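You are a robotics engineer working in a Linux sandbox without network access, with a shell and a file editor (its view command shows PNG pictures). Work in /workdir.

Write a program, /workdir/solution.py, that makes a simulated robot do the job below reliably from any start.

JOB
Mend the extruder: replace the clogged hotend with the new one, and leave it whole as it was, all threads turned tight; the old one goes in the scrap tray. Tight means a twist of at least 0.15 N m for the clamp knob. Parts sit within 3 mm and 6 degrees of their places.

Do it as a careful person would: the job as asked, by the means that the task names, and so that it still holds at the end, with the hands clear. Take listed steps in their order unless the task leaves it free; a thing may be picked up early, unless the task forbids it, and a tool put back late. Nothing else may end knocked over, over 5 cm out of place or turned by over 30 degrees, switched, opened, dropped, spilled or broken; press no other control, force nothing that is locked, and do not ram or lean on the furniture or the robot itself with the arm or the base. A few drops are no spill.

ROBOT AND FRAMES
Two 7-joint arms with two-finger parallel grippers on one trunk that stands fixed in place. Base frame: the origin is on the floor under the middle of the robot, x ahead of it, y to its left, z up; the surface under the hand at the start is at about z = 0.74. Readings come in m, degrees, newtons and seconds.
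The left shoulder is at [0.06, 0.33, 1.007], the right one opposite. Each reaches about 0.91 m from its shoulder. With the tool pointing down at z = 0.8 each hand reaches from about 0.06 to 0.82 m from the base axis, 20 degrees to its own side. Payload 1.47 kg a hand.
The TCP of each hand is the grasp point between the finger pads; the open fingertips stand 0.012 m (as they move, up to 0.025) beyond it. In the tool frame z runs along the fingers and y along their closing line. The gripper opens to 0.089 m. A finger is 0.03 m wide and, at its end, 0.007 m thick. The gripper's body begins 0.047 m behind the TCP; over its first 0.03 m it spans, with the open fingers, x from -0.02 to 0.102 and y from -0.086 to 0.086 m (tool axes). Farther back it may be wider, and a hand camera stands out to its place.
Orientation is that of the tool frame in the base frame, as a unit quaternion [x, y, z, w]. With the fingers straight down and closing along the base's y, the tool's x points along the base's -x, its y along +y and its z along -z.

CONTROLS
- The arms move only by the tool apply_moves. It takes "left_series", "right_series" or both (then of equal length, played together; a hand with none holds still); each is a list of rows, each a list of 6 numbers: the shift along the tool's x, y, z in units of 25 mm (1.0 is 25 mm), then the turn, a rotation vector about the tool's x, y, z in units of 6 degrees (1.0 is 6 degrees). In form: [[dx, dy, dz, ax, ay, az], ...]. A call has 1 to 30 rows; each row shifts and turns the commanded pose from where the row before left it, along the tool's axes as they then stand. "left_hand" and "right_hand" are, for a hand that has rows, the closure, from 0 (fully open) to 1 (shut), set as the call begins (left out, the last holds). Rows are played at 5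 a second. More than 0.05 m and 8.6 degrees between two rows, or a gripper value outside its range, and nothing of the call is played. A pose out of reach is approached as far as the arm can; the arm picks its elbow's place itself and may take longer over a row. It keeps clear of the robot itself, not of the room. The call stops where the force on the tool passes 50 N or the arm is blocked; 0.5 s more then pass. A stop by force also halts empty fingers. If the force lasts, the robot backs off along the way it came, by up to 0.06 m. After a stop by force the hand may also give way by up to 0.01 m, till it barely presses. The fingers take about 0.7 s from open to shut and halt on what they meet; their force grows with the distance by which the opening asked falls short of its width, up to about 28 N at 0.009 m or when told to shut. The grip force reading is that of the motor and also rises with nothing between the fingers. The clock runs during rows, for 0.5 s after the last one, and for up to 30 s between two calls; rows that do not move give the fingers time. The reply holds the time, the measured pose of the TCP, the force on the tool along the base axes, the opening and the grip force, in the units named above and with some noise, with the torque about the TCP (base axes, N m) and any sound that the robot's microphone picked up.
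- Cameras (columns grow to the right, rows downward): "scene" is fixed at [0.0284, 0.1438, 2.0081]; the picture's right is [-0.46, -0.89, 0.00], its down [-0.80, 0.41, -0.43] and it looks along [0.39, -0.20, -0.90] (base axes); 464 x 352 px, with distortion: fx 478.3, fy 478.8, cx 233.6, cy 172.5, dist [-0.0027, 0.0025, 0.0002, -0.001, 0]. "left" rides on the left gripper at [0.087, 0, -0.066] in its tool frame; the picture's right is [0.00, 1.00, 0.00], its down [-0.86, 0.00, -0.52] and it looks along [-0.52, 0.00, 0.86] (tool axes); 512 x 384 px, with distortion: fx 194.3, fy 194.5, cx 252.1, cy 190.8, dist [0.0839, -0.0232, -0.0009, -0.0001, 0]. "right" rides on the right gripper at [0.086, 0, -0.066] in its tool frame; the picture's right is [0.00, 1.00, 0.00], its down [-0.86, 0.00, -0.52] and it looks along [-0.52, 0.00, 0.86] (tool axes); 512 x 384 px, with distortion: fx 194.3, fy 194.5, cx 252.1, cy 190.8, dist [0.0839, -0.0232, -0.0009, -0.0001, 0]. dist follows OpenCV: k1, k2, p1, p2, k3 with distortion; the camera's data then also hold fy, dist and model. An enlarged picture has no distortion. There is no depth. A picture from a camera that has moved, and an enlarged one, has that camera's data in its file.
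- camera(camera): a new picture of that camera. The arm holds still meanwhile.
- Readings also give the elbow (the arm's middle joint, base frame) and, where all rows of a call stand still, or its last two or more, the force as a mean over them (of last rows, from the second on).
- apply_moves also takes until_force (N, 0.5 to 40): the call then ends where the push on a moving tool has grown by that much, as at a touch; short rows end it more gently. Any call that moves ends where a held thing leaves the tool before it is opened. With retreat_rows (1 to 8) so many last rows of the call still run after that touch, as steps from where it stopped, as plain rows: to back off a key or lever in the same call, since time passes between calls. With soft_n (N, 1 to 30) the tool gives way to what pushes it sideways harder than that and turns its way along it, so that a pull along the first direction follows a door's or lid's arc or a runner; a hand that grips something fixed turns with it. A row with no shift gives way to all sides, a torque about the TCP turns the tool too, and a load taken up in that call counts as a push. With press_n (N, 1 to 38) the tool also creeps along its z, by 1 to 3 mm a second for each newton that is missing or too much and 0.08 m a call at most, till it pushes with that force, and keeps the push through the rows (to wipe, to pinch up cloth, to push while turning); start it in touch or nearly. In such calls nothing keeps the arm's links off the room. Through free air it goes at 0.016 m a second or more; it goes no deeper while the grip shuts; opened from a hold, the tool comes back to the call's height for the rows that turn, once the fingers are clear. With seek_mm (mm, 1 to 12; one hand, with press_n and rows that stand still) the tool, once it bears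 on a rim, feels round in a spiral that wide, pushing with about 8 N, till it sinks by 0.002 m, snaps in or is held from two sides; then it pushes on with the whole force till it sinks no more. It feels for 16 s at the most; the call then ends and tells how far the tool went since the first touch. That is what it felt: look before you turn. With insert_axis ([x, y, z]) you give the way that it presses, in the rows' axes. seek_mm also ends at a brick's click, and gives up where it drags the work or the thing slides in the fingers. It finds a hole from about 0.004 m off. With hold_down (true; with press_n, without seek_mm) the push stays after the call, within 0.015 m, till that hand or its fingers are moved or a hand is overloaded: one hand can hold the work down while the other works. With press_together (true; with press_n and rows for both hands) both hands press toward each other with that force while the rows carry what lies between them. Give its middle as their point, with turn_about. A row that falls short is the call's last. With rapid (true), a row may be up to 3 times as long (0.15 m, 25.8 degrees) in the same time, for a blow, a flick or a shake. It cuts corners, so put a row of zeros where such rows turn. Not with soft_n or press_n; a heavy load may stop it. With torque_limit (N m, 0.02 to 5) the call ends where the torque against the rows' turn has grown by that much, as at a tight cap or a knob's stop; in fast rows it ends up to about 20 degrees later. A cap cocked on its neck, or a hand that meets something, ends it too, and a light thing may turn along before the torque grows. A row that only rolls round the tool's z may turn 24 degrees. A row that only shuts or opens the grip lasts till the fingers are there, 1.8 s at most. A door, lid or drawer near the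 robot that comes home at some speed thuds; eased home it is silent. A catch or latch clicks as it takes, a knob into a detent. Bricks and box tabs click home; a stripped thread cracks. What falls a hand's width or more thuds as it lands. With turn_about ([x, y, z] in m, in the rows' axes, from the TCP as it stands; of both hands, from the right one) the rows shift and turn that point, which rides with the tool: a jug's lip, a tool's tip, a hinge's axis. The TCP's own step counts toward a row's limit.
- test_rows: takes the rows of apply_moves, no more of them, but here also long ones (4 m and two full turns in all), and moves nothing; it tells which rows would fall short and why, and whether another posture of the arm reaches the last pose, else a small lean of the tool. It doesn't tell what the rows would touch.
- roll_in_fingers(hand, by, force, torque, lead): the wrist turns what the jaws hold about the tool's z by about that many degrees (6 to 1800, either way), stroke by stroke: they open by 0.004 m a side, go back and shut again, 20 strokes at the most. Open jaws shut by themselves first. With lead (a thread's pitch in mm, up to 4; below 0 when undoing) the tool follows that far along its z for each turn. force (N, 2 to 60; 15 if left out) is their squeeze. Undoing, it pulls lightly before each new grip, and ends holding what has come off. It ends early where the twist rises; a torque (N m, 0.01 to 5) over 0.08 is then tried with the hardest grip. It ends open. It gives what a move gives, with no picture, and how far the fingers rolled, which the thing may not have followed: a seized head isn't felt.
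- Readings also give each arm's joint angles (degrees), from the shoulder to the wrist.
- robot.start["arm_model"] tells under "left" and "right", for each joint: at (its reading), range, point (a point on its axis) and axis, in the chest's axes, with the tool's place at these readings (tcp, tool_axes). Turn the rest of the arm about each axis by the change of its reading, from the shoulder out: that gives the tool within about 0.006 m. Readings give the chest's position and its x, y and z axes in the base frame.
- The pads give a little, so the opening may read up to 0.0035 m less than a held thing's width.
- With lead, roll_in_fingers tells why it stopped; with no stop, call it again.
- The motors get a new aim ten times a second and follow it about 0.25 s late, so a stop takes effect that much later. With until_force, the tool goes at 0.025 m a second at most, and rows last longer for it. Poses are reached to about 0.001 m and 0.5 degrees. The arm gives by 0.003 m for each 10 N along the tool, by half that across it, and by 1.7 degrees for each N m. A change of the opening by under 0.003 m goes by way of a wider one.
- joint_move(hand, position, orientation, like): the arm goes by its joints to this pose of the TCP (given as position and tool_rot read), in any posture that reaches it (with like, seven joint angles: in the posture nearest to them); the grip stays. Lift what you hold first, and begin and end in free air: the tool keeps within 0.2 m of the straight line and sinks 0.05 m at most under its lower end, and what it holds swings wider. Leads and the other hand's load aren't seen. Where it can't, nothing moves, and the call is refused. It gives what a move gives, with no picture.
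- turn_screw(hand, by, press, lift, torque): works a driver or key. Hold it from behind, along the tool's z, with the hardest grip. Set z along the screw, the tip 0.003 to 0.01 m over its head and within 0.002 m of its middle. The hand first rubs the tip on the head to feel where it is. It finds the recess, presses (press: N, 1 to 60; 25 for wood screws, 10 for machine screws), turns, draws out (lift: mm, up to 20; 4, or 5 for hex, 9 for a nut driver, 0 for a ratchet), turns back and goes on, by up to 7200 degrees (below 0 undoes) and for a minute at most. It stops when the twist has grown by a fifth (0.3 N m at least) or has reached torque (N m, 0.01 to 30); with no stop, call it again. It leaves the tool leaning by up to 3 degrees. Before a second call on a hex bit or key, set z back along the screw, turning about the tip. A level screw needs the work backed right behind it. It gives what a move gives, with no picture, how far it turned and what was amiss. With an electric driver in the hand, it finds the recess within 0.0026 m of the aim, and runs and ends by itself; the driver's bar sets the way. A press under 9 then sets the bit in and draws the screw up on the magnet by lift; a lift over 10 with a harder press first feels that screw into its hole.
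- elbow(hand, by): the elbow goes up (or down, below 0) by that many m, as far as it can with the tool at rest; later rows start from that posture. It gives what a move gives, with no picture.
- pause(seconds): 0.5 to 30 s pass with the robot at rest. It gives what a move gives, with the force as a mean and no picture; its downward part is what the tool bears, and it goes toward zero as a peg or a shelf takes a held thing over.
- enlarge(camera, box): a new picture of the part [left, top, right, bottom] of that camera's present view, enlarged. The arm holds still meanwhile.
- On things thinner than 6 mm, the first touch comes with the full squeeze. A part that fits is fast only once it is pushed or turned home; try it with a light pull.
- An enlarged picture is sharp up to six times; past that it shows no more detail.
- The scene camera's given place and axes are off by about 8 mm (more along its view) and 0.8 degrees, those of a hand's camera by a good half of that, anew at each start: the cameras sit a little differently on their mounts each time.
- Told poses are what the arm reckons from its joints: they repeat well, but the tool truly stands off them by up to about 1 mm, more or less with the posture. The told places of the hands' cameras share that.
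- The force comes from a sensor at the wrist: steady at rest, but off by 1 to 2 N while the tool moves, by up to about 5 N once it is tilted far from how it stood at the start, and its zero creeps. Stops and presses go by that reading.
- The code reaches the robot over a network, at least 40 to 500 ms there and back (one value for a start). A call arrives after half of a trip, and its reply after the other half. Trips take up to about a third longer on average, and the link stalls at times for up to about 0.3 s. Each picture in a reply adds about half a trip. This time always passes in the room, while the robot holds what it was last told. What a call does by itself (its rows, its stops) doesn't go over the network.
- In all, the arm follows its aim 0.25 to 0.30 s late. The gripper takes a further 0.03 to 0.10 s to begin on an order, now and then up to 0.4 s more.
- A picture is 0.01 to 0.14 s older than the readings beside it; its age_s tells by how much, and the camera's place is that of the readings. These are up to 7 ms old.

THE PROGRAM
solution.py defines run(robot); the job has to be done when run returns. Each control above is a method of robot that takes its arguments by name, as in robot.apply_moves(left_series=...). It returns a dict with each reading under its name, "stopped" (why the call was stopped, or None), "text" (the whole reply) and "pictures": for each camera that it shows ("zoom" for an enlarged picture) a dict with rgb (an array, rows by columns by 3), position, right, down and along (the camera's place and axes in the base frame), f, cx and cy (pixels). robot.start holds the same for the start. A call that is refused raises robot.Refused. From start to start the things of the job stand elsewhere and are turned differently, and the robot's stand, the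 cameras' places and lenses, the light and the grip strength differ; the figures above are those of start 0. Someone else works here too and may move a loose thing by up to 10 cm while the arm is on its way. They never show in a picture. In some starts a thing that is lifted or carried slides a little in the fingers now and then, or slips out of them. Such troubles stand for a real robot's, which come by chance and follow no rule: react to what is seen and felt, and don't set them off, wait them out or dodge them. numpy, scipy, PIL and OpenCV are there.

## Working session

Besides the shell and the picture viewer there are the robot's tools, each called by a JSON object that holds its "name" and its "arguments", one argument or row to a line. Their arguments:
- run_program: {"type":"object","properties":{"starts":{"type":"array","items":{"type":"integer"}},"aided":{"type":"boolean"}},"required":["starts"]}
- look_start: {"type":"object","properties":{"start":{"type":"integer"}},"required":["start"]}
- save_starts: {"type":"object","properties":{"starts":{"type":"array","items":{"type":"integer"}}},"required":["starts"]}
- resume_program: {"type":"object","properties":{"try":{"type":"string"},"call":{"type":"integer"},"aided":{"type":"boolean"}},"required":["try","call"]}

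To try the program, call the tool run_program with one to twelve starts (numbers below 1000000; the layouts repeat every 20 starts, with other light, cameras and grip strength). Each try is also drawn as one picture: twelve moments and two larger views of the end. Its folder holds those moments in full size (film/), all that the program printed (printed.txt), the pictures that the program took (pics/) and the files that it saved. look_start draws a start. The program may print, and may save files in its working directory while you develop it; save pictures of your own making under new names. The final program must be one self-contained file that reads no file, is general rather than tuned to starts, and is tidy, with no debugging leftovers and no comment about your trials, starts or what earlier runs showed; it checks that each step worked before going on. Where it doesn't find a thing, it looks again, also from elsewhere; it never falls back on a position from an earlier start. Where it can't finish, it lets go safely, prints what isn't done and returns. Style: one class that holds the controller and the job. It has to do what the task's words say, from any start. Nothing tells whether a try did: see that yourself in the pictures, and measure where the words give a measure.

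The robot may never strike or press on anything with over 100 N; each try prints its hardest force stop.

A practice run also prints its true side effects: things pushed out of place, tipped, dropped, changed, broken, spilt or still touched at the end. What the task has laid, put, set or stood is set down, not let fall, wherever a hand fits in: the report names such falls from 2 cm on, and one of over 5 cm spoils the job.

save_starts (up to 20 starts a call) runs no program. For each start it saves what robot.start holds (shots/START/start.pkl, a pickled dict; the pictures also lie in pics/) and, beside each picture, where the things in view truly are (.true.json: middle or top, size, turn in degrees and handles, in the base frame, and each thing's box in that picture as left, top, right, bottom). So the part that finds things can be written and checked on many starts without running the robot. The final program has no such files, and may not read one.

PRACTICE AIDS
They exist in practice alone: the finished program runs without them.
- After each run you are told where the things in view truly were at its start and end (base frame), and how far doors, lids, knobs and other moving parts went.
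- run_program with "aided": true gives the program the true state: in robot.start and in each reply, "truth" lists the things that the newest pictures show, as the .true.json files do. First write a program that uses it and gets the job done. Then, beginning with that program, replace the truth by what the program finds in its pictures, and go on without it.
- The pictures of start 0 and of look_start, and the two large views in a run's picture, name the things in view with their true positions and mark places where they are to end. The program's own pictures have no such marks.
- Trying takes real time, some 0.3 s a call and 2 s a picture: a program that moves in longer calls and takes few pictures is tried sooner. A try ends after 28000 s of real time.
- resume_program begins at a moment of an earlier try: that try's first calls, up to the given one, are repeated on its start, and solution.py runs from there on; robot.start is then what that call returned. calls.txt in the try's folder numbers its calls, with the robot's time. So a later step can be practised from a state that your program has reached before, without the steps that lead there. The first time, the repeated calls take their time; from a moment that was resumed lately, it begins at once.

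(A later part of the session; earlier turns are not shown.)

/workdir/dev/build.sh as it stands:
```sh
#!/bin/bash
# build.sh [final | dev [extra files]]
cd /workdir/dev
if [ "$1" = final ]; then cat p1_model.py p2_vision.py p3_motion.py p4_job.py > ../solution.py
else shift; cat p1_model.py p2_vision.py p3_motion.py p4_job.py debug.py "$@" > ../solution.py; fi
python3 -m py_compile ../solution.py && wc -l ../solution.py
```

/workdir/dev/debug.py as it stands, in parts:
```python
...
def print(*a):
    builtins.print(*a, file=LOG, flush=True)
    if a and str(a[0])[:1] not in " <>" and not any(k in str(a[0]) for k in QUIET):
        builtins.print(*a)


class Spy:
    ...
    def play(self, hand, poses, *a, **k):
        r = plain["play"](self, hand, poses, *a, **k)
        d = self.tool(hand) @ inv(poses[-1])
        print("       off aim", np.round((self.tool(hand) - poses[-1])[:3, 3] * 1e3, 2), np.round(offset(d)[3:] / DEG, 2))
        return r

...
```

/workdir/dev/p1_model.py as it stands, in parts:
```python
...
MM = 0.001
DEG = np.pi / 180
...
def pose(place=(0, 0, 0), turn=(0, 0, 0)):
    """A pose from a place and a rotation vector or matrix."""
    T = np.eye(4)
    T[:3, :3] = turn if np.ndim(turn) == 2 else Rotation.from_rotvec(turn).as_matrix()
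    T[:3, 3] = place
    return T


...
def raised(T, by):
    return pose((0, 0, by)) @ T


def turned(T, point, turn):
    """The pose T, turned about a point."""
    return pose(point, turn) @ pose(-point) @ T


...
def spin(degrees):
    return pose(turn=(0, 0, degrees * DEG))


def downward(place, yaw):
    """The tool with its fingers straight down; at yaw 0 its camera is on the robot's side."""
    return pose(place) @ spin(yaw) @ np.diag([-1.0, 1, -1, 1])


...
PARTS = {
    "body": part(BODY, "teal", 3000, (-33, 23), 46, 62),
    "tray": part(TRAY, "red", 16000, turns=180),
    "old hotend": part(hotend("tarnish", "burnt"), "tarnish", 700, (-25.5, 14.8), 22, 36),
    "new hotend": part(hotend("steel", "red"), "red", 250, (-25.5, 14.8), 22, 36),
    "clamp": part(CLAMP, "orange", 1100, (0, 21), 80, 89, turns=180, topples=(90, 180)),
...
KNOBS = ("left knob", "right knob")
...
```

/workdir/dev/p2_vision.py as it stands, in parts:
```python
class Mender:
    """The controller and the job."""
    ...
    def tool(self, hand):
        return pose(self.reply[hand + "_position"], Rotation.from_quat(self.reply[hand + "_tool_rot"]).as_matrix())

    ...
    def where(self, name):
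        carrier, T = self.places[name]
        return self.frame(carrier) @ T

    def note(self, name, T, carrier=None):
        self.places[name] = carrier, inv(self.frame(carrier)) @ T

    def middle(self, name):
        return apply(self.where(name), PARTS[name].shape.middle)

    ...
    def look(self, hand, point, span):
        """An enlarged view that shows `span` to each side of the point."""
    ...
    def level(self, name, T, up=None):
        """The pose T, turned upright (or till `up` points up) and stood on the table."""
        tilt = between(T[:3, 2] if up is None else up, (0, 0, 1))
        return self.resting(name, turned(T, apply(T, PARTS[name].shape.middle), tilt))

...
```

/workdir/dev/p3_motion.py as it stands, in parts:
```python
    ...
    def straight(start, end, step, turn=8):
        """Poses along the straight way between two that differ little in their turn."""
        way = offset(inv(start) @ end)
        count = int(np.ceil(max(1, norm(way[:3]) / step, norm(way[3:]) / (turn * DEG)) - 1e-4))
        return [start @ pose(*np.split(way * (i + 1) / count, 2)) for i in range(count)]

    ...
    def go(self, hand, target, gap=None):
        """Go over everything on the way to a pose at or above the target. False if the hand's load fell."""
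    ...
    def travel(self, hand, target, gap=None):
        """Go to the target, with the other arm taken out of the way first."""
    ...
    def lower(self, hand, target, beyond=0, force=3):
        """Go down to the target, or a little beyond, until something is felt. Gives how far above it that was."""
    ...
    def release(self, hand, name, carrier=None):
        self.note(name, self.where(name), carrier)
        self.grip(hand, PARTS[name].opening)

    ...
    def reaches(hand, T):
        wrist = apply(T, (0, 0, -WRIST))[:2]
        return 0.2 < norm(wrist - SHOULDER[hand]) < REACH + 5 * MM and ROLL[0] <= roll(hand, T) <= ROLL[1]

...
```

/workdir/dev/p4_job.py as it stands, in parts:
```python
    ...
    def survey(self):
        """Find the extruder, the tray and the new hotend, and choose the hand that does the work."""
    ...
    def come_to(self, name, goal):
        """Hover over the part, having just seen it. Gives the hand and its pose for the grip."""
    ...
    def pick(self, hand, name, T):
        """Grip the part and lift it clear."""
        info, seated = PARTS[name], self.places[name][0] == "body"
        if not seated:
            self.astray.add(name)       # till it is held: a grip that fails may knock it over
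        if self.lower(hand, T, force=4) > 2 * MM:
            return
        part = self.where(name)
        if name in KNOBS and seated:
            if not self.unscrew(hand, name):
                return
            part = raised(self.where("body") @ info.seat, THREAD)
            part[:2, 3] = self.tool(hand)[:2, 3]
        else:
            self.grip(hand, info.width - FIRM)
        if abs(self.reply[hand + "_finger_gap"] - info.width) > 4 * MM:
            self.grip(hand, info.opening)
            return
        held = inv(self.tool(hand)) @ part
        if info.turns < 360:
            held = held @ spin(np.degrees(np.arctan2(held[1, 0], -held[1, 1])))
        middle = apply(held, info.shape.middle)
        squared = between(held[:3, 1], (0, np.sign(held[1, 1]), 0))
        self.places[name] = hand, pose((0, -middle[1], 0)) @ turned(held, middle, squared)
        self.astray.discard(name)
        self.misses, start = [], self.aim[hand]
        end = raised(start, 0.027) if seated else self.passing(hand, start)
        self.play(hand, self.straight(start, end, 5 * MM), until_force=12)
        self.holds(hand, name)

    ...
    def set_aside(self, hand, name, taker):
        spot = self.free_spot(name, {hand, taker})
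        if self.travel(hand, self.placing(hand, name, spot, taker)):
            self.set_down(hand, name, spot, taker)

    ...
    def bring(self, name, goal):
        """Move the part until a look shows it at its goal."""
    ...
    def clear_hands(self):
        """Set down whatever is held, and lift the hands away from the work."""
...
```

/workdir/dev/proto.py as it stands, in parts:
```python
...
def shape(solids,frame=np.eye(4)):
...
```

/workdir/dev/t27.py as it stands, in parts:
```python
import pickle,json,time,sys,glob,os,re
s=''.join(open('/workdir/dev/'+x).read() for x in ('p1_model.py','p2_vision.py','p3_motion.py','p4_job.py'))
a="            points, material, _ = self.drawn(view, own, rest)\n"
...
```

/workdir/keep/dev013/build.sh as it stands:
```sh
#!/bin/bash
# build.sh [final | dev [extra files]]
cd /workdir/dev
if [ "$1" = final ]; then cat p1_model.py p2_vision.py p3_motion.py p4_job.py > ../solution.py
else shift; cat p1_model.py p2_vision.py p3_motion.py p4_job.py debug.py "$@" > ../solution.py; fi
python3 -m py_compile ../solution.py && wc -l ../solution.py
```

{"name": "run_program", "arguments": {
  "starts": [109,110,111,112,113,114,115,116,117,118,119,120]
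}}

```text
start 109: the program ran to its end; ended at 640 s after 293 calls; force stops 0; side effects: none; picture: runs/032_start109/film.png
truly, at the start (base frame, m): extruder body middle [0.719, -0.132, 0.761], turned -89.0 degrees; new hotend middle [0.661, 0.019, 0.751], turned 148.0 degrees; hotend clamp middle [0.707, -0.133, 0.765], turned -89.0 degrees; fan shroud middle [0.685, -0.133, 0.766], turned -89.0 degrees; clamp knob middle [0.706, -0.104, 0.787], turned -89.0 degrees; clamp knob middle [0.707, -0.162, 0.787], turned -89.0 degrees; clogged hotend middle [0.679, -0.133, 0.759], turned -89.0 degrees; scrap top [0.675, 0.18, 0.744], turned -90.0 degrees; scrap tray middle [0.675, 0.18, 0.754], turned -90.0 degrees; plug-in relay middle [0.666, 0.325, 0.764], turned -90.0 degrees; blade fuse middle [0.666, 0.37, 0.759], turned -90.0 degrees; terminal plug middle [0.714, 0.344, 0.759], turned -90.0 degrees; parts stand middle [0.69, 0.37, 0.748], turned -90.0 degrees; blade fuse middle [0.666, 0.415, 0.759], turned -90.0 degrees; terminal plug middle [0.714, 0.396, 0.759], turned -90.0 degrees
truly, at the end (base frame, m): extruder body middle [0.72, -0.133, 0.761], turned -89.0 degrees; new hotend middle [0.68, -0.134, 0.759], turned -89.0 degrees; hotend clamp middle [0.708, -0.133, 0.765], turned -89.0 degrees; fan shroud middle [0.686, -0.134, 0.766], turned -89.0 degrees; clamp knob middle [0.707, -0.104, 0.787], turned 140.0 degrees; clamp knob middle [0.708, -0.162, 0.787], turned -156.0 degrees; clogged hotend middle [0.673, 0.177, 0.755], turned -40.0 degrees; scrap top [0.675, 0.18, 0.744], turned -90.0 degrees; leaflet middle [0.958, 0.035, 0.873], turned -73.0 degrees; scrap tray middle [0.675, 0.18, 0.754], turned -90.0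 degrees; blade fuse middle [0.666, 0.415, 0.759], turned -90.0 degrees; blade fuse middle [0.666, 0.37, 0.759], turned -90.0 degrees; plug-in relay middle [0.666, 0.325, 0.764], turned -90.0 degrees
The left knob bears a twist of 0.21 N m.
The right knob bears a twist of 0.21 N m.
The extruder is mended, and the old hotend lies in the scrap tray.

start 110: the program ran to its end; ended at 634 s after 267 calls; force stops 0; side effects: none; picture: runs/032_start110/film.png
truly, at the start (base frame, m): extruder body middle [0.55, -0.281, 0.761], turned -99.0 degrees; new hotend middle [0.406, -0.17, 0.751], turned 48.0 degrees; hotend clamp middle [0.538, -0.279, 0.765], turned -99.0 degrees; fan shroud middle [0.516, -0.276, 0.766], turned -99.0 degrees; clamp knob middle [0.542, -0.25, 0.787], turned -99.0 degrees; clamp knob middle [0.533, -0.308, 0.787], turned -99.0 degrees; clogged hotend middle [0.511, -0.275, 0.759], turned -99.0 degrees; scrap top [0.572, -0.065, 0.744], turned 54.0 degrees; scrap tray middle [0.572, -0.065, 0.754], turned 54.0 degrees; plug-in relay middle [0.516, 0.175, 0.764], turned -90.0 degrees; terminal plug middle [0.564, 0.194, 0.759], turned -90.0 degrees; blade fuse middle [0.516, 0.22, 0.759], turned -90.0 degrees; parts stand middle [0.54, 0.22, 0.748], turned -90.0 degrees; terminal plug middle [0.564, 0.246, 0.759], turned -90.0 degrees; blade fuse middle [0.516, 0.265, 0.759], turned -90.0 degrees; thumb nut middle [0.661, 0.19, 0.751], turned 90.0 degrees
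truly, at the end (base frame, m): extruder body middle [0.549, -0.283, 0.761], turned -99.0 degrees; new hotend middle [0.51, -0.277, 0.759], turned -99.0 degrees; hotend clamp middle [0.537, -0.281, 0.765], turned -99.0 degrees; fan shroud middle [0.516, -0.277, 0.766], turned -99.0 degrees; clamp knob middle [0.542, -0.252, 0.787], turned 122.0 degrees; clamp knob middle [0.533, -0.309, 0.787], turned -161.0 degrees; clogged hotend middle [0.571, -0.07, 0.755], turned -77.0 degrees; scrap top [0.572, -0.065, 0.744], turned 54.0 degrees; scrap tray middle [0.572, -0.065, 0.754], turned 54.0 degrees; leaflet middle [0.812, -0.108, 0.873], turned -102.0 degrees; blade fuse middle [0.516, 0.265, 0.759], turned -90.0 degrees; blade fuse middle [0.516, 0.22, 0.759], turned -90.0 degrees; terminal plug middle [0.564, 0.246, 0.759], turned -90.0 degrees; plug-in relay middle [0.516, 0.175, 0.764], turned -90.0 degrees; parts stand middle [0.54, 0.22, 0.748], turned -90.0 degrees; terminal plug middle [0.564, 0.194, 0.759], turned -90.0 degrees
The left knob bears a twist of 0.22 N m.
The right knob bears a twist of 0.22 N m.
The extruder is mended, and the old hotend lies in the scrap tray.

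start 111: the program ran to its end; ended at 737 s after 284 calls; force stops 0; side effects: none; picture: runs/032_start111/film.png
truly, at the start (base frame, m): extruder body middle [0.593, -0.252, 0.761], turned -7.0 degrees; new hotend middle [0.688, -0.23, 0.751], turned 89.0 degrees; hotend clamp middle [0.591, -0.265, 0.765], turned -7.0 degrees; fan shroud middle [0.589, -0.286, 0.766], turned -7.0 degrees; clamp knob middle [0.563, -0.261, 0.787], turned -7.0 degrees; clamp knob middle [0.62, -0.268, 0.787], turned -7.0 degrees; clogged hotend middle [0.588, -0.292, 0.759], turned -7.0 degrees; scrap top [0.606, -0.014, 0.744], turned 125.0 degrees; scrap tray middle [0.606, -0.014, 0.754], turned 125.0 degrees; plug-in relay middle [0.566, 0.175, 0.764], turned -90.0 degrees; blade fuse middle [0.566, 0.22, 0.759], turned -90.0 degrees; terminal plug middle [0.614, 0.194, 0.759], turned -90.0 degrees; parts stand middle [0.59, 0.22, 0.748], turned -90.0 degrees; blade fuse middle [0.566, 0.265, 0.759], turned -90.0 degrees; terminal plug middle [0.614, 0.246, 0.759], turned -90.0 degrees; thumb nut middle [0.711, 0.19, 0.751], turned 90.0 degrees
truly, at the end (base frame, m): extruder body middle [0.592, -0.252, 0.761], turned -7.0 degrees; new hotend middle [0.587, -0.292, 0.759], turned -8.0 degrees; hotend clamp middle [0.591, -0.265, 0.765], turned -6.0 degrees; fan shroud middle [0.589, -0.286, 0.766], turned -6.0 degrees; clamp knob middle [0.562, -0.261, 0.787], turned 111.0 degrees; clamp knob middle [0.619, -0.268, 0.787], turned -71.0 degrees; clogged hotend middle [0.615, -0.016, 0.755], turned 29.0 degrees; scrap top [0.606, -0.014, 0.744], turned 125.0 degrees; leaflet middle [0.881, -0.286, 0.873], turned -80.0 degrees; scrap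 tray middle [0.606, -0.014, 0.754], turned 125.0 degrees; blade fuse middle [0.566, 0.265, 0.759], turned -90.0 degrees; blade fuse middle [0.566, 0.22, 0.759], turned -90.0 degrees; stepper driver middle [0.568, 0.622, 0.756], turned -96.0 degrees; terminal plug middle [0.614, 0.246, 0.759], turned -90.0 degrees; plug-in relay middle [0.566, 0.175, 0.764], turned -90.0 degrees; parts stand middle [0.59, 0.22, 0.748], turned -90.0 degrees
The left knob bears a twist of 0.20 N m.
The right knob bears a twist of 0.22 N m.
The extruder is mended, and the old hotend lies in the scrap tray.

start 112: the program ran to its end; ended at 795 s after 322 calls; force stops 0; side effects: none; picture: runs/032_start112/film.png
truly, at the start (base frame, m): extruder body middle [0.651, -0.197, 0.761], turned -72.0 degrees; new hotend middle [0.522, -0.132, 0.751], turned 174.0 degrees; hotend clamp middle [0.64, -0.201, 0.765], turned -72.0 degrees; fan shroud middle [0.619, -0.207, 0.766], turned -72.0 degrees; clamp knob middle [0.631, -0.173, 0.787], turned -72.0 degrees; clamp knob middle [0.648, -0.229, 0.787], turned -72.0 degrees; clogged hotend middle [0.614, -0.209, 0.759], turned -72.0 degrees; scrap top [0.625, 0.08, 0.744], turned -90.0 degrees; plug-in relay middle [0.616, 0.225, 0.764], turned -90.0 degrees; scrap tray middle [0.625, 0.08, 0.754], turned -90.0 degrees; blade fuse middle [0.616, 0.27, 0.759], turned -90.0 degrees; terminal plug middle [0.664, 0.244, 0.759], turned -90.0 degrees; blade fuse middle [0.616, 0.315, 0.759], turned -90.0 degrees; parts stand middle [0.64, 0.27, 0.748], turned -90.0 degrees; terminal plug middle [0.664, 0.296, 0.759], turned -90.0 degrees; thumb nut middle [0.761, 0.24, 0.751], turned 90.0 degrees
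truly, at the end (base frame, m): extruder body middle [0.651, -0.197, 0.761], turned -73.0 degrees; new hotend middle [0.613, -0.208, 0.759], turned -163.0 degrees; hotend clamp middle [0.639, -0.2, 0.765], turned -73.0 degrees; fan shroud middle [0.619, -0.206, 0.766], turned -73.0 degrees; clamp knob middle [0.631, -0.172, 0.787], turned 133.0 degrees; clamp knob middle [0.648, -0.228, 0.787], turned -120.0 degrees; clogged hotend middle [0.624, 0.082, 0.755], turned -170.0 degrees; scrap top [0.625, 0.08, 0.744], turned -90.0 degrees; scrap tray middle [0.625, 0.08, 0.754], turned -90.0 degrees; leaflet middle [0.963, -0.063, 0.873], turned -89.0 degrees; blade fuse middle [0.616, 0.315, 0.759], turned -90.0 degrees; blade fuse middle [0.616, 0.27, 0.759], turned -90.0 degrees; plug-in relay middle [0.616, 0.225, 0.764], turned -90.0 degrees; terminal plug middle [0.664, 0.296, 0.759], turned -90.0 degrees; parts stand middle [0.64, 0.27, 0.748], turned -90.0 degrees
The new hotend has slipped out of the fingers.
The new hotend is not where it was expected.
The left knob bears a twist of 0.22 N m.
The right knob bears a twist of 0.23 N m.
The extruder is mended, and the old hotend lies in the scrap tray.

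start 113: the program ran to its end; ended at 675 s after 290 calls; force stops 0; side effects: none; picture: runs/032_start113/film.png
truly, at the start (base frame, m): extruder body middle [0.701, -0.084, 0.761], turned -74.0 degrees; new hotend middle [0.513, -0.061, 0.751], turned 150.0 degrees; hotend clamp middle [0.689, -0.087, 0.765], turned -74.0 degrees; fan shroud middle [0.669, -0.093, 0.766], turned -74.0 degrees; clamp knob middle [0.681, -0.059, 0.787], turned -74.0 degrees; clamp knob middle [0.697, -0.115, 0.787], turned -74.0 degrees; clogged hotend middle [0.663, -0.095, 0.759], turned -74.0 degrees; scrap top [0.625, 0.18, 0.744], turned -90.0 degrees; scrap tray middle [0.625, 0.18, 0.754], turned -90.0 degrees; plug-in relay middle [0.616, 0.325, 0.764], turned -90.0 degrees; blade fuse middle [0.616, 0.37, 0.759], turned -90.0 degrees; terminal plug middle [0.664, 0.344, 0.759], turned -90.0 degrees; parts stand middle [0.64, 0.37, 0.748], turned -90.0 degrees; blade fuse middle [0.616, 0.415, 0.759], turned -90.0 degrees; terminal plug middle [0.664, 0.396, 0.759], turned -90.0 degrees
truly, at the end (base frame, m): extruder body middle [0.702, -0.083, 0.761], turned -74.0 degrees; new hotend middle [0.664, -0.095, 0.759], turned -74.0 degrees; hotend clamp middle [0.69, -0.087, 0.765], turned -74.0 degrees; fan shroud middle [0.67, -0.093, 0.766], turned -74.0 degrees; clamp knob middle [0.682, -0.059, 0.787], turned 148.0 degrees; clamp knob middle [0.698, -0.115, 0.787], turned -148.0 degrees; clogged hotend middle [0.622, 0.177, 0.755], turned -41.0 degrees; scrap top [0.625, 0.18, 0.744], turned -90.0 degrees; leaflet middle [0.914, -0.156, 0.873], turned -91.0 degrees; scrap tray middle [0.625, 0.18, 0.754], turned -90.0 degrees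; plug-in relay middle [0.616, 0.325, 0.764], turned -90.0 degrees; parts stand middle [0.64, 0.37, 0.748], turned -90.0 degrees; terminal plug middle [0.664, 0.396, 0.759], turned -90.0 degrees; terminal plug middle [0.664, 0.344, 0.759], turned -90.0 degrees
The left knob is not where it was expected.
The left knob bears a twist of 0.20 N m.
The right knob bears a twist of 0.22 N m.
The extruder is mended, and the old hotend lies in the scrap tray.

start 114: the program ran to its end; ended at 644 s after 258 calls; force stops 0; side effects: none; picture: runs/032_start114/film.png
truly, at the start (base frame, m): extruder body middle [0.575, -0.043, 0.761], turned -85.0 degrees; new hotend middle [0.554, 0.046, 0.751], turned -99.0 degrees; hotend clamp middle [0.562, -0.044, 0.765], turned -85.0 degrees; fan shroud middle [0.541, -0.046, 0.766], turned -85.0 degrees; clamp knob middle [0.56, -0.015, 0.787], turned -85.0 degrees; clamp knob middle [0.565, -0.073, 0.787], turned -85.0 degrees; clogged hotend middle [0.535, -0.047, 0.759], turned -85.0 degrees; scrap top [0.471, 0.152, 0.744], turned -99.0 degrees; scrap tray middle [0.471, 0.152, 0.754], turned -99.0 degrees; plug-in relay middle [0.516, 0.325, 0.764], turned -90.0 degrees; blade fuse middle [0.516, 0.37, 0.759], turned -90.0 degrees; terminal plug middle [0.564, 0.344, 0.759], turned -90.0 degrees; parts stand middle [0.54, 0.37, 0.748], turned -90.0 degrees; blade fuse middle [0.516, 0.415, 0.759], turned -90.0 degrees; terminal plug middle [0.564, 0.396, 0.759], turned -90.0 degrees; thumb nut middle [0.661, 0.34, 0.751], turned 90.0 degrees
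truly, at the end (base frame, m): extruder body middle [0.575, -0.043, 0.761], turned -85.0 degrees; new hotend middle [0.535, -0.047, 0.759], turned -85.0 degrees; hotend clamp middle [0.563, -0.044, 0.765], turned -85.0 degrees; fan shroud middle [0.541, -0.046, 0.766], turned -85.0 degrees; clamp knob middle [0.56, -0.015, 0.787], turned 144.0 degrees; clamp knob middle [0.565, -0.073, 0.787], turned -154.0 degrees; clogged hotend middle [0.475, 0.153, 0.755], turned -66.0 degrees; scrap top [0.471, 0.152, 0.744], turned -99.0 degrees; scrap tray middle [0.471, 0.152, 0.754], turned -99.0 degrees; leaflet middle [0.808, 0.018, 0.873], turned -98.0 degrees; blade fuse middle [0.516, 0.415, 0.759], turned -90.0 degrees; blade fuse middle [0.516, 0.37, 0.759], turned -90.0 degrees; plug-in relay middle [0.516, 0.325, 0.764], turned -90.0 degrees; terminal plug middle [0.564, 0.396, 0.759], turned -90.0 degrees; parts stand middle [0.54, 0.37, 0.748], turned -90.0 degrees; terminal plug middle [0.564, 0.344, 0.759], turned -90.0 degrees
The left knob bears a twist of 0.22 N m.
The right knob bears a twist of 0.20 N m.
The extruder is mended, and the old hotend lies in the scrap tray.

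start 115: the program ran to its end; ended at 588 s after 252 calls; force stops 0; side effects: none; picture: runs/032_start115/film.png
truly, at the start (base frame, m): extruder body middle [0.623, -0.129, 0.761], turned -60.0 degrees; new hotend middle [0.481, -0.12, 0.751], turned -175.0 degrees; hotend clamp middle [0.612, -0.136, 0.765], turned -60.0 degrees; fan shroud middle [0.593, -0.147, 0.766], turned -60.0 degrees; clamp knob middle [0.597, -0.111, 0.787], turned -60.0 degrees; clamp knob middle [0.626, -0.161, 0.787], turned -60.0 degrees; clogged hotend middle [0.588, -0.149, 0.759], turned -60.0 degrees; scrap top [0.511, 0.08, 0.744], turned -158.0 degrees; scrap tray middle [0.511, 0.08, 0.754], turned -158.0 degrees; plug-in relay middle [0.516, 0.275, 0.764], turned -90.0 degrees; blade fuse middle [0.516, 0.32, 0.759], turned -90.0 degrees; terminal plug middle [0.564, 0.294, 0.759], turned -90.0 degrees; parts stand middle [0.54, 0.32, 0.748], turned -90.0 degrees; blade fuse middle [0.516, 0.365, 0.759], turned -90.0 degrees; terminal plug middle [0.564, 0.346, 0.759], turned -90.0 degrees; thumb nut middle [0.661, 0.29, 0.751], turned 90.0 degrees
truly, at the end (base frame, m): extruder body middle [0.623, -0.129, 0.761], turned -60.0 degrees; new hotend middle [0.588, -0.149, 0.759], turned -60.0 degrees; hotend clamp middle [0.612, -0.135, 0.765], turned -60.0 degrees; fan shroud middle [0.594, -0.146, 0.766], turned -60.0 degrees; clamp knob middle [0.598, -0.11, 0.787], turned 145.0 degrees; clamp knob middle [0.627, -0.16, 0.787], turned -124.0 degrees; clogged hotend middle [0.509, 0.076, 0.755], turned -22.0 degrees; scrap top [0.511, 0.08, 0.744], turned -158.0 degrees; leaflet middle [0.831, -0.142, 0.873], turned -81.0 degrees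; scrap tray middle [0.511, 0.08, 0.754], turned -158.0 degrees; blade fuse middle [0.516, 0.365, 0.759], turned -90.0 degrees; blade fuse middle [0.516, 0.32, 0.759], turned -90.0 degrees; plug-in relay middle [0.516, 0.275, 0.764], turned -90.0 degrees; terminal plug middle [0.564, 0.346, 0.759], turned -90.0 degrees; parts stand middle [0.54, 0.32, 0.748], turned -90.0 degrees; terminal plug middle [0.564, 0.294, 0.759], turned -90.0 degrees
The left knob bears a twist of 0.21 N m.
The right knob bears a twist of 0.21 N m.
The extruder is mended, and the old hotend lies in the scrap tray.

start 116: the program ran to its end; ended at 645 s after 272 calls; force stops 0; side effects: none; picture: runs/032_start116/film.png
truly, at the start (base frame, m): extruder body middle [0.547, -0.111, 0.761], turned -126.0 degrees; new hotend middle [0.644, 0.045, 0.751], turned 68.0 degrees; hotend clamp middle [0.537, -0.104, 0.765], turned -126.0 degrees; fan shroud middle [0.52, -0.091, 0.766], turned -126.0 degrees; clamp knob middle [0.554, -0.08, 0.787], turned -126.0 degrees; clamp knob middle [0.52, -0.128, 0.787], turned -126.0 degrees; clogged hotend middle [0.515, -0.088, 0.759], turned -126.0 degrees; scrap top [0.519, 0.15, 0.744], turned 171.0 degrees; scrap tray middle [0.519, 0.15, 0.754], turned 171.0 degrees; plug-in relay middle [0.566, 0.325, 0.764], turned -90.0 degrees; blade fuse middle [0.566, 0.37, 0.759], turned -90.0 degrees
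truly, at the end (base frame, m): extruder body middle [0.548, -0.111, 0.761], turned -125.0 degrees; new hotend middle [0.515, -0.089, 0.759], turned -125.0 degrees; hotend clamp middle [0.537, -0.105, 0.765], turned -125.0 degrees; fan shroud middle [0.52, -0.092, 0.766], turned -125.0 degrees; clamp knob middle [0.554, -0.08, 0.787], turned 156.0 degrees; clamp knob middle [0.521, -0.128, 0.787], turned 171.0 degrees; clogged hotend middle [0.521, 0.151, 0.755], turned -106.0 degrees; scrap top [0.519, 0.15, 0.744], turned 171.0 degrees; scrap tray middle [0.519, 0.15, 0.754], turned 171.0 degrees; blade fuse middle [0.566, 0.415, 0.759], turned -90.0 degrees; blade fuse middle [0.566, 0.37, 0.759], turned -90.0 degrees; plug-in relay middle [0.566, 0.325, 0.764], turned -90.0 degrees; terminal plug middle [0.614, 0.396, 0.759], turned -90.0 degrees; parts stand middle [0.59, 0.37, 0.748], turned -90.0 degrees; terminal plug middle [0.614, 0.344, 0.759], turned -90.0 degrees; leaflet middle [0.913, -0.021, 0.873], turned -90.0 degrees
The left knob bears a twist of 0.22 N m.
The right knob bears a twist of 0.21 N m.
The extruder is mended, and the old hotend lies in the scrap tray.

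start 117: the program ran to its end; ended at 652 s after 291 calls; force stops 0; side effects: none; picture: runs/032_start117/film.png
truly, at the start (base frame, m): extruder body middle [0.52, -0.202, 0.761], turned -75.0 degrees; new hotend middle [0.617, -0.08, 0.751], turned 89.0 degrees; hotend clamp middle [0.508, -0.205, 0.765], turned -75.0 degrees; fan shroud middle [0.487, -0.211, 0.766], turned -75.0 degrees; clamp knob middle [0.5, -0.177, 0.787], turned -75.0 degrees; clamp knob middle [0.515, -0.233, 0.787], turned -75.0 degrees; clogged hotend middle [0.481, -0.212, 0.759], turned -75.0 degrees; scrap top [0.563, 0.03, 0.744], turned 152.0 degrees; scrap tray middle [0.563, 0.03, 0.754], turned 152.0 degrees; leaflet middle [0.774, -0.119, 0.873], turned -92.0 degrees; plug-in relay middle [0.516, 0.325, 0.764], turned -90.0 degrees; terminal plug middle [0.564, 0.344, 0.759], turned -90.0 degrees; blade fuse middle [0.516, 0.37, 0.759], turned -90.0 degrees; parts stand middle [0.54, 0.37, 0.748], turned -90.0 degrees
truly, at the end (base frame, m): extruder body middle [0.519, -0.201, 0.761], turned -76.0 degrees; new hotend middle [0.48, -0.21, 0.759], turned -77.0 degrees; hotend clamp middle [0.507, -0.204, 0.765], turned -75.0 degrees; fan shroud middle [0.486, -0.21, 0.766], turned -75.0 degrees; clamp knob middle [0.5, -0.175, 0.787], turned 125.0 degrees; clamp knob middle [0.514, -0.232, 0.787], turned -96.0 degrees; clogged hotend middle [0.564, 0.027, 0.755], turned -55.0 degrees; scrap top [0.563, 0.03, 0.744], turned 152.0 degrees; scrap tray middle [0.563, 0.03, 0.754], turned 152.0 degrees; leaflet middle [0.774, -0.119, 0.873], turned -92.0 degrees; blade fuse middle [0.516, 0.37, 0.759], turned -90.0 degrees; plug-in relay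 middle [0.516, 0.325, 0.764], turned -90.0 degrees; parts stand middle [0.54, 0.37, 0.748], turned -90.0 degrees; terminal plug middle [0.564, 0.344, 0.759], turned -90.0 degrees; thumb nut middle [0.661, 0.34, 0.751], turned 90.0 degrees
The left knob bears a twist of 0.21 N m.
The right knob bears a twist of 0.21 N m.
The extruder is mended, and the old hotend lies in the scrap tray.

start 118: the program ran to its end; ended at 597 s after 252 calls; force stops 0; side effects: none; picture: runs/032_start118/film.png
truly, at the start (base frame, m): extruder body middle [0.693, -0.18, 0.761], turned -49.0 degrees; new hotend middle [0.709, -0.044, 0.751], turned 3.0 degrees; hotend clamp middle [0.683, -0.188, 0.765], turned -49.0 degrees; fan shroud middle [0.667, -0.203, 0.766], turned -49.0 degrees; clamp knob middle [0.664, -0.167, 0.787], turned -49.0 degrees; clamp knob middle [0.702, -0.21, 0.787], turned -49.0 degrees; clogged hotend middle [0.663, -0.206, 0.759], turned -49.0 degrees; scrap top [0.515, -0.19, 0.744], turned -19.0 degrees; plug-in relay middle [0.566, 0.175, 0.764], turned -90.0 degrees; blade fuse middle [0.566, 0.22, 0.759], turned -90.0 degrees; terminal plug middle [0.614, 0.194, 0.759], turned -90.0 degrees; scrap tray middle [0.515, -0.19, 0.754], turned -19.0 degrees; parts stand middle [0.59, 0.22, 0.748], turned -90.0 degrees; blade fuse middle [0.566, 0.265, 0.759], turned -90.0 degrees; terminal plug middle [0.614, 0.246, 0.759], turned -90.0 degrees; thumb nut middle [0.711, 0.19, 0.751], turned 90.0 degrees
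truly, at the end (base frame, m): extruder body middle [0.692, -0.178, 0.761], turned -49.0 degrees; new hotend middle [0.661, -0.205, 0.759], turned -50.0 degrees; hotend clamp middle [0.682, -0.186, 0.765], turned -49.0 degrees; fan shroud middle [0.667, -0.201, 0.766], turned -49.0 degrees; clamp knob middle [0.663, -0.165, 0.787], turned 138.0 degrees; clamp knob middle [0.701, -0.209, 0.787], turned -103.0 degrees; clogged hotend middle [0.516, -0.196, 0.755], turned -44.0 degrees; scrap top [0.515, -0.19, 0.744], turned -19.0 degrees; scrap tray middle [0.515, -0.19, 0.754], turned -19.0 degrees; leaflet middle [0.898, -0.265, 0.873], turned -84.0 degrees; blade fuse middle [0.566, 0.265, 0.759], turned -90.0 degrees; blade fuse middle [0.566, 0.22, 0.759], turned -90.0 degrees; plug-in relay middle [0.566, 0.175, 0.764], turned -90.0 degrees; thumb nut middle [0.711, 0.19, 0.751], turned 90.0 degrees; terminal plug middle [0.614, 0.194, 0.759], turned -90.0 degrees; terminal plug middle [0.614, 0.246, 0.759], turned -90.0 degrees
The left knob bears a twist of 0.21 N m.
The right knob bears a twist of 0.21 N m.
The extruder is mended, and the old hotend lies in the scrap tray.

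start 119: the program ran to its end; ended at 594 s after 250 calls; force stops 0; side effects: none; picture: runs/032_start119/film.png
truly, at the start (base frame, m): extruder body middle [0.603, -0.282, 0.761], turned -114.0 degrees; new hotend middle [0.522, -0.145, 0.751], turned -143.0 degrees; hotend clamp middle [0.592, -0.277, 0.765], turned -114.0 degrees; fan shroud middle [0.572, -0.268, 0.766], turned -114.0 degrees; clamp knob middle [0.603, -0.25, 0.787], turned -114.0 degrees; clamp knob middle [0.58, -0.303, 0.787], turned -114.0 degrees; clogged hotend middle [0.567, -0.266, 0.759], turned -114.0 degrees; scrap top [0.524, 0.014, 0.744], turned 97.0 degrees; scrap tray middle [0.524, 0.014, 0.754], turned 97.0 degrees; plug-in relay middle [0.516, 0.175, 0.764], turned -90.0 degrees; terminal plug middle [0.564, 0.194, 0.759], turned -90.0 degrees; blade fuse middle [0.516, 0.22, 0.759], turned -90.0 degrees; parts stand middle [0.54, 0.22, 0.748], turned -90.0 degrees; terminal plug middle [0.564, 0.246, 0.759], turned -90.0 degrees; blade fuse middle [0.516, 0.265, 0.759], turned -90.0 degrees; thumb nut middle [0.661, 0.19, 0.751], turned 90.0 degrees
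truly, at the end (base frame, m): extruder body middle [0.603, -0.282, 0.761], turned -114.0 degrees; new hotend middle [0.567, -0.266, 0.759], turned -114.0 degrees; hotend clamp middle [0.592, -0.277, 0.765], turned -114.0 degrees; fan shroud middle [0.572, -0.268, 0.766], turned -114.0 degrees; clamp knob middle [0.603, -0.251, 0.787], turned 141.0 degrees; clamp knob middle [0.58, -0.304, 0.787], turned 168.0 degrees; clogged hotend middle [0.523, 0.019, 0.755], turned -78.0 degrees; scrap top [0.524, 0.014, 0.744], turned 97.0 degrees; leaflet middle [0.803, -0.175, 0.873], turned -93.0 degrees; scrap tray middle [0.524, 0.014, 0.754], turned 97.0 degrees; blade fuse middle [0.516, 0.265, 0.759], turned -90.0 degrees; blade fuse middle [0.516, 0.22, 0.759], turned -90.0 degrees; terminal plug middle [0.564, 0.246, 0.759], turned -90.0 degrees; plug-in relay middle [0.516, 0.175, 0.764], turned -90.0 degrees; parts stand middle [0.54, 0.22, 0.748], turned -90.0 degrees; terminal plug middle [0.564, 0.194, 0.759], turned -90.0 degrees
The left knob bears a twist of 0.21 N m.
The right knob bears a twist of 0.20 N m.
The extruder is mended, and the old hotend lies in the scrap tray.

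start 120: the program ran to its end; ended at 589 s after 260 calls; force stops 0; side effects: none; picture: runs/032_start120/film.png
truly, at the start (base frame, m): extruder body middle [0.459, -0.135, 0.761], turned -122.0 degrees; new hotend middle [0.489, -0.011, 0.751], turned 155.0 degrees; hotend clamp middle [0.448, -0.129, 0.765], turned -122.0 degrees; fan shroud middle [0.43, -0.118, 0.766], turned -122.0 degrees; clamp knob middle [0.463, -0.104, 0.787], turned -122.0 degrees; clamp knob middle [0.433, -0.154, 0.787], turned -122.0 degrees; clogged hotend middle [0.425, -0.114, 0.759], turned -122.0 degrees; scrap top [0.525, 0.13, 0.744], turned -90.0 degrees; scrap tray middle [0.525, 0.13, 0.754], turned -90.0 degrees; plug-in relay middle [0.516, 0.275, 0.764], turned -90.0 degrees; blade fuse middle [0.516, 0.32, 0.759], turned -90.0 degrees; terminal plug middle [0.564, 0.294, 0.759], turned -90.0 degrees; leaflet middle [0.78, -0.218, 0.873], turned -87.0 degrees; parts stand middle [0.54, 0.32, 0.748], turned -90.0 degrees
truly, at the end (base frame, m): extruder body middle [0.459, -0.135, 0.761], turned -122.0 degrees; new hotend middle [0.425, -0.113, 0.759], turned -122.0 degrees; hotend clamp middle [0.448, -0.128, 0.765], turned -122.0 degrees; fan shroud middle [0.43, -0.117, 0.766], turned -122.0 degrees; clamp knob middle [0.464, -0.103, 0.787], turned 115.0 degrees; clamp knob middle [0.433, -0.152, 0.787], turned -178.0 degrees; clogged hotend middle [0.526, 0.13, 0.755], turned -155.0 degrees; scrap top [0.525, 0.13, 0.744], turned -90.0 degrees; scrap tray middle [0.525, 0.13, 0.754], turned -90.0 degrees; blade fuse middle [0.516, 0.365, 0.759], turned -90.0 degrees; blade fuse middle [0.516, 0.32, 0.759], turned -90.0 degrees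; plug-in relay middle [0.516, 0.275, 0.764], turned -90.0 degrees; terminal plug middle [0.564, 0.346, 0.759], turned -90.0 degrees; parts stand middle [0.54, 0.32, 0.748], turned -90.0 degrees; leaflet middle [0.78, -0.218, 0.873], turned -87.0 degrees; terminal plug middle [0.564, 0.294, 0.759], turned -90.0 degrees
The left knob bears a twist of 0.20 N m.
The right knob bears a twist of 0.21 N m.
The extruder is mended, and the old hotend lies in the scrap tray.
```

```bash
cd /workdir && python3 - <<'E'
import glob,os
from PIL import Image, ImageDraw
fs=sorted(glob.glob('/workdir/runs/032_start112/pics/*.png'))
print(' '.join(os.path.basename(f)[:-4] for f in fs[28:]))
ks=[i for i,f in enumerate(fs) if f.endswith('_right.png') and int(os.path.basename(f)[:3])>160]
k=ks[0]
row=fs[k-3:k+9]
W=Image.new('RGB',(420*4,315*3))
for i,f in enumerate(row):
    im=Image.open(f).convert('RGB').resize((420,315)); ImageDraw.Draw(im).text((4,4),os.path.basename(f),fill=(255,255,0))
    W.paste(im,(420*(i%4),315*(i//4)))
W.save('/workdir/dev/tmp.png')
E
```

```text
130_zoom 132_zoom 142_zoom 148_zoom 149_zoom 159_zoom 161_zoom 169_zoom 170_right 171_zoom 173_zoom 178_zoom 182_zoom 187_zoom 191_zoom 196_zoom 200_zoom 207_zoom 211_zoom 217_zoom 219_zoom 221_zoom 225_zoom 228_zoom 233_zoom 235_zoom 239_zoom 242_zoom 247_zoom 249_zoom 254_zoom 256_zoom 262_zoom 264_zoom 305_zoom 307_zoom 313_zoom 315_zoom 359_zoom 362_zoom 368_zoom
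```

View /workdir/dev/tmp.png

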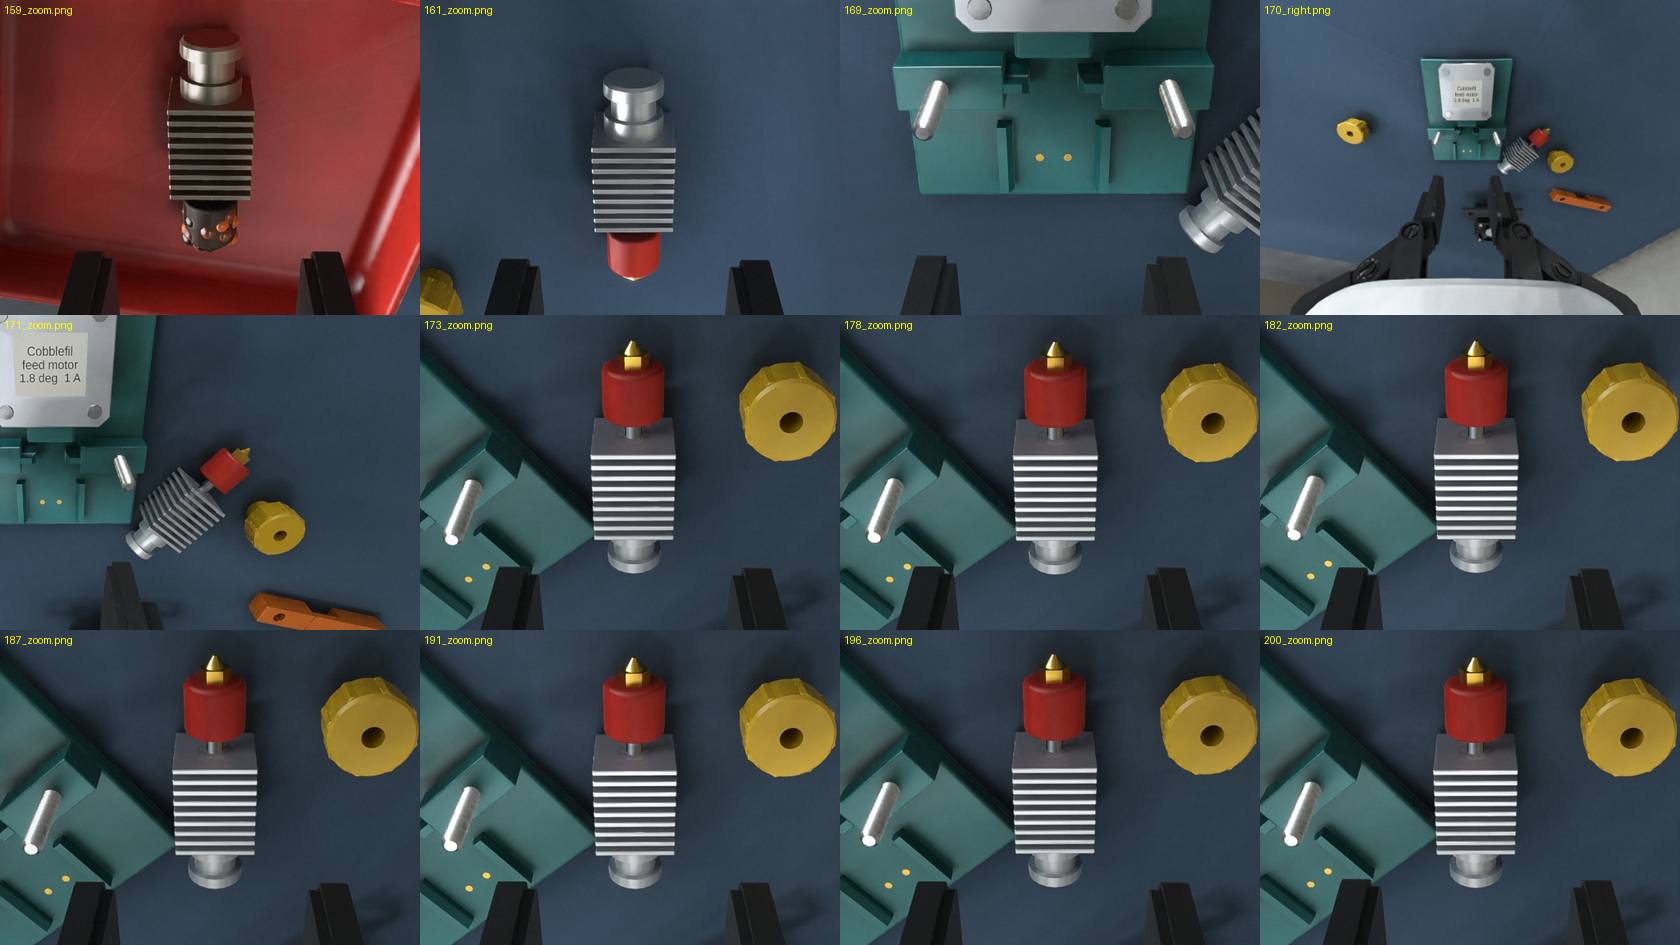

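```bash
cd /workdir && python3 - <<'E'
import glob,os
from PIL import Image, ImageDraw
r='/workdir/runs/032_start112/pics/'
W=Image.new('RGB',(420*4,315*2))
items=[(r+'169_zoom.png',(352,120,512,320)),(r+'171_zoom.png',(130,150,330,300)),(r+'006_zoom.png',None),(r+'207_zoom.png',None),(r+'211_zoom.png',None),(r+'217_zoom.png',None),(r+'221_zoom.png',None),(r+'225_zoom.png',None)]
for i,(f,b) in enumerate(items):
    im=Image.open(f).convert('RGB')
    if b: im=im.crop(b)
    im=im.resize((420,315),Image.LANCZOS); ImageDraw.Draw(im).text((4,4),os.path.basename(f),fill=(255,255,0))
    W.paste(im,(420*(i%4),315*(i//4)))
W.save('/workdir/dev/tmp.png')
E
sed -n 132,185p runs/032_start112/calls.txt | awk '{printf "%s:%s:%s ",$1,$2,substr($4,1,3)}'
```

```text
132:342.2:app 133:344.3:app 134:347.4:app 135:348.5:app 136:350.1:app 137:350.4:enl 138:352.2:cam 139:352.8:enl 140:357.2:app 141:357.5:enl 142:364.2:app 143:365.5:app 144:367.9:app 145:368.2:enl 146:374.7:app 147:376.1:app 148:378.4:app 149:378.7:enl 150:385.4:app 151:386.8:app 152:389.1:app 153:389.4:enl 154:395.9:app 155:397.2:app 156:399.6:app 157:399.9:enl 158:406.4:app 159:408.0:app 160:410.3:app 161:410.6:enl 162:417.3:app 163:418.8:app 164:421.1:app 165:421.4:enl 166:428.1:app 167:429.4:app 168:430.9:app 169:434.2:app 170:437.7:app 171:438.1:enl 172:442.8:app 173:444.0:app 174:448.8:app 175:449.1:enl 176:453.1:app 177:454.6:app 178:456.7:app 179:459.6:app 180:460.0:enl 181:464.0:app 182:464.4:enl 183:467.1:app 184:467.4:enl 185:470.8:app 
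```

View /workdir/dev/tmp.png

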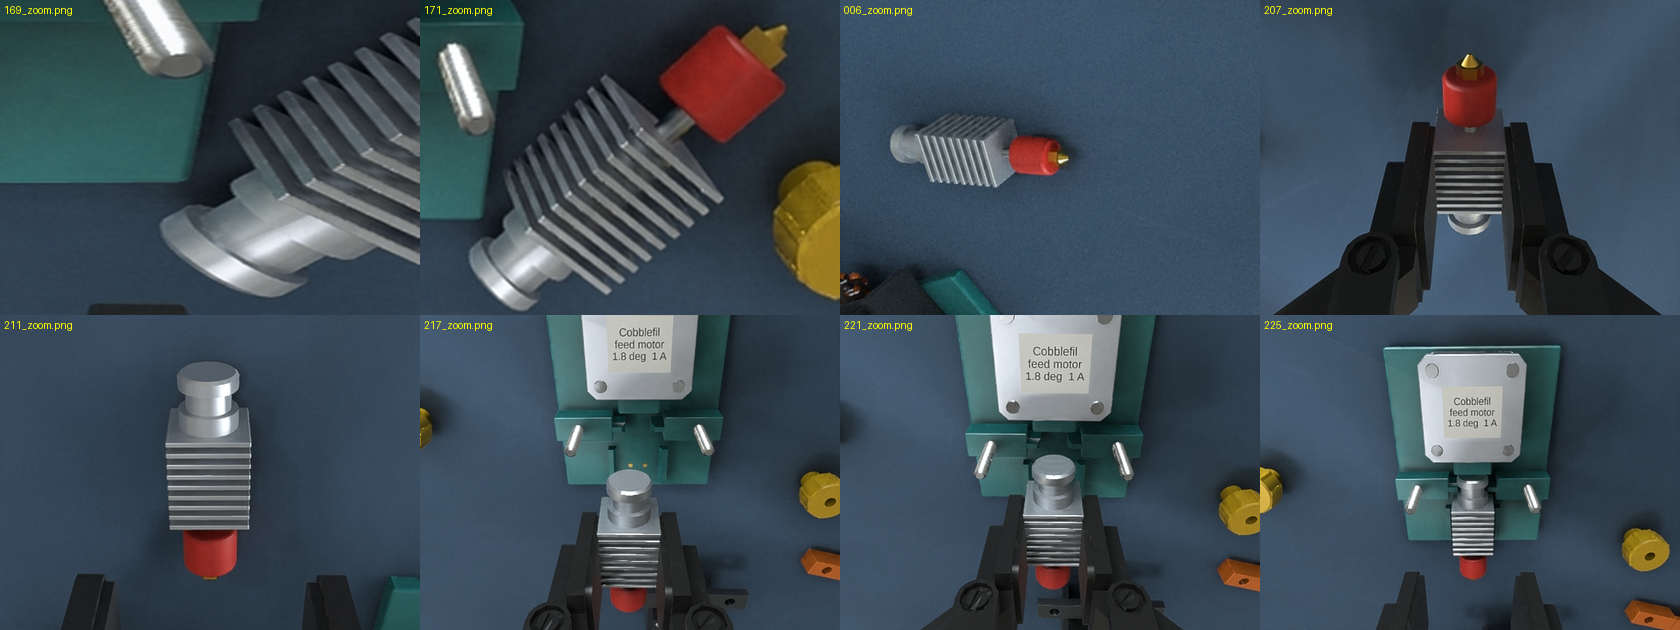

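```bash
cd /workdir/dev && python3 - <<'E'
p='p4_job.py'; s=open(p).read()
def sub(a,b):
    global s
    assert s.count(a)==1,(a,s.count(a)); s=s.replace(a,b)
sub("""        if self.lower(hand, T, force=4) > 2 * MM:
            return
        part = self.where(name)
""","""        short = self.lower(hand, T, force=4)
        if short > (2 if seated else 7) * MM:
            return
        if short > 1.5 * MM and not seated:     # a finger stands on something low beside the part: grip above that
            self.play(hand, [raised(self.tool(hand), 1.5 * MM)])
        part = self.where(name)
""")
open(p,'w').write(s)
E
sed -n '/^def state/,$p' debug.py | head -50; sed -n 1,12p debug.py; echo ----; cat x8.py | head -30
```

```text
def state(m):
    return {k: v for k, v in m.__dict__.items() if k not in ("robot", "reply")} | {"reply": {k: v for k, v in m.reply.items() if k not in ("pictures", "arm_model", "truth")}}


SAVE_VIEWS = True
CHECKPOINTS = ("bring", "screw_on", "tighten")
TRACED = CHECKPOINTS + ("survey", "calibrate", "solve_camera", "find", "spot", "come_to", "see", "pick", "unscrew", "put", "set_aside", "scrap", "seat", "line_up", "lower", "is_at", "slide", "holds", "see_held")
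instrument()
plain_run = globals().get("run")


def run(robot):
    try:
        (globals().get("experiment") or plain_run)(Spy(robot))
    except Exception:
        print(traceback.format_exc())


# ======================= development only =======================
import builtins, pickle, time, traceback

QUIET = ("DROP", "Not done", "expected", "slipped", "SLID")
LOG = open("log.txt", "w")


def print(*a):
    builtins.print(*a, file=LOG, flush=True)
    if a and str(a[0])[:1] not in " <>" and not any(k in str(a[0]) for k in QUIET):
----


def experiment(robot):
    m = Mender(robot)
    m.survey()
    name = "left knob"
    for squeeze in (1.3, 1.5, 1.7):
        hand, T = m.come_to(name, "aside")
        m.lower(hand, T, force=4)
        builtins.print("gap", m.grip(hand, PARTS[name].width - squeeze * MM), m.reply[hand + "_finger_force"])
        m.play(hand, [m.aim[hand]] * 3)
        start = m.aim[hand]
        m.play(hand, m.straight(start, raised(start, 0.03), 2 * MM))
        builtins.print(m.reply["stopped"], m.reply[hand + "_position"], m.reply[hand + "_wrist_force"], m.reply[hand + "_finger_gap"], [l for l in m.reply["text"].splitlines() if not l.startswith(("left", "right", "chest"))])
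        if m.reply[hand + "_wrist_force"][2] < -2.5:
            m.lower(hand, T)
        m.grip(hand, 0.035)
```

```bash
cd /workdir/dev && cat > x12.py <<'E'


def experiment(robot):
    m = Mender(robot)
    m.survey()
    name = "new hotend"
    hand, T = m.come_to(name, "seat")
    m.pick(hand, name, T)
    up = downward((0.45, -0.12, 0.97), 0)
    m.go(hand, downward((0.45, -0.12, 0.97), 30))
    m.play(hand, m.straight(m.aim[hand], up, 0.02))
    side = turned(up, up[:3, 3], (75 * DEG, 0, 0))
    m.play(hand, m.straight(up, side, 0.02, 5))
    m.go("left", downward((0.45, 0.08, 1.1), -88))
    L = m.aim["left"]
    m.play("left", m.straight(L, turned(L, L[:3, 3], (-25 * DEG, 0, 0)), 0.02))
    cv2.imwrite("under.png", m.look("left", m.middle(name), 0.05).rgb[..., ::-1])
    m.play("left", m.straight(m.aim["left"], L, 0.02))
    m.go("left", downward((0.35, 0.42, 1.05), 60))
    m.play(hand, m.straight(side, up, 0.02, 5))
    m.set_aside(hand, name, hand)
    for part in (*KNOBS, "shroud", "clamp"):
        m.bring(part, "aside")
    for name, place in (("new hotend", (0, 52, -8)), ("new hotend", (0, -52, -8)), ("clamp", (-25, 81, -19.1))):
        hand, T = m.come_to(name, "seat")
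        m.pick(hand, name, T)
        P = m.where("body") @ pose(np.array(place) * MM)
        T = min((P @ pose(PARTS[name].shape.middle) @ spin(a) @ pose(-PARTS[name].shape.middle) @ inv(m.places[name][1]) for a in (0, 180)), key=lambda T: not m.reaches(hand, T))
        m.travel(hand, T)
        builtins.print(name, "laid", round(m.lower(hand, T, force=2.5) / MM, 1), "mm short")
        m.play(hand, [raised(m.tool(hand), 1.5 * MM)])
        m.release(hand, name)
        m.note(name, m.level(name, m.where(name)))
        n = robot.n
        m.bring(name, "aside")
        builtins.print(name, "set aside again in", robot.n - n, "calls")
    m.clear_hands()
E
./build.sh dev x12.py
```

```text
1578 ../solution.py
```

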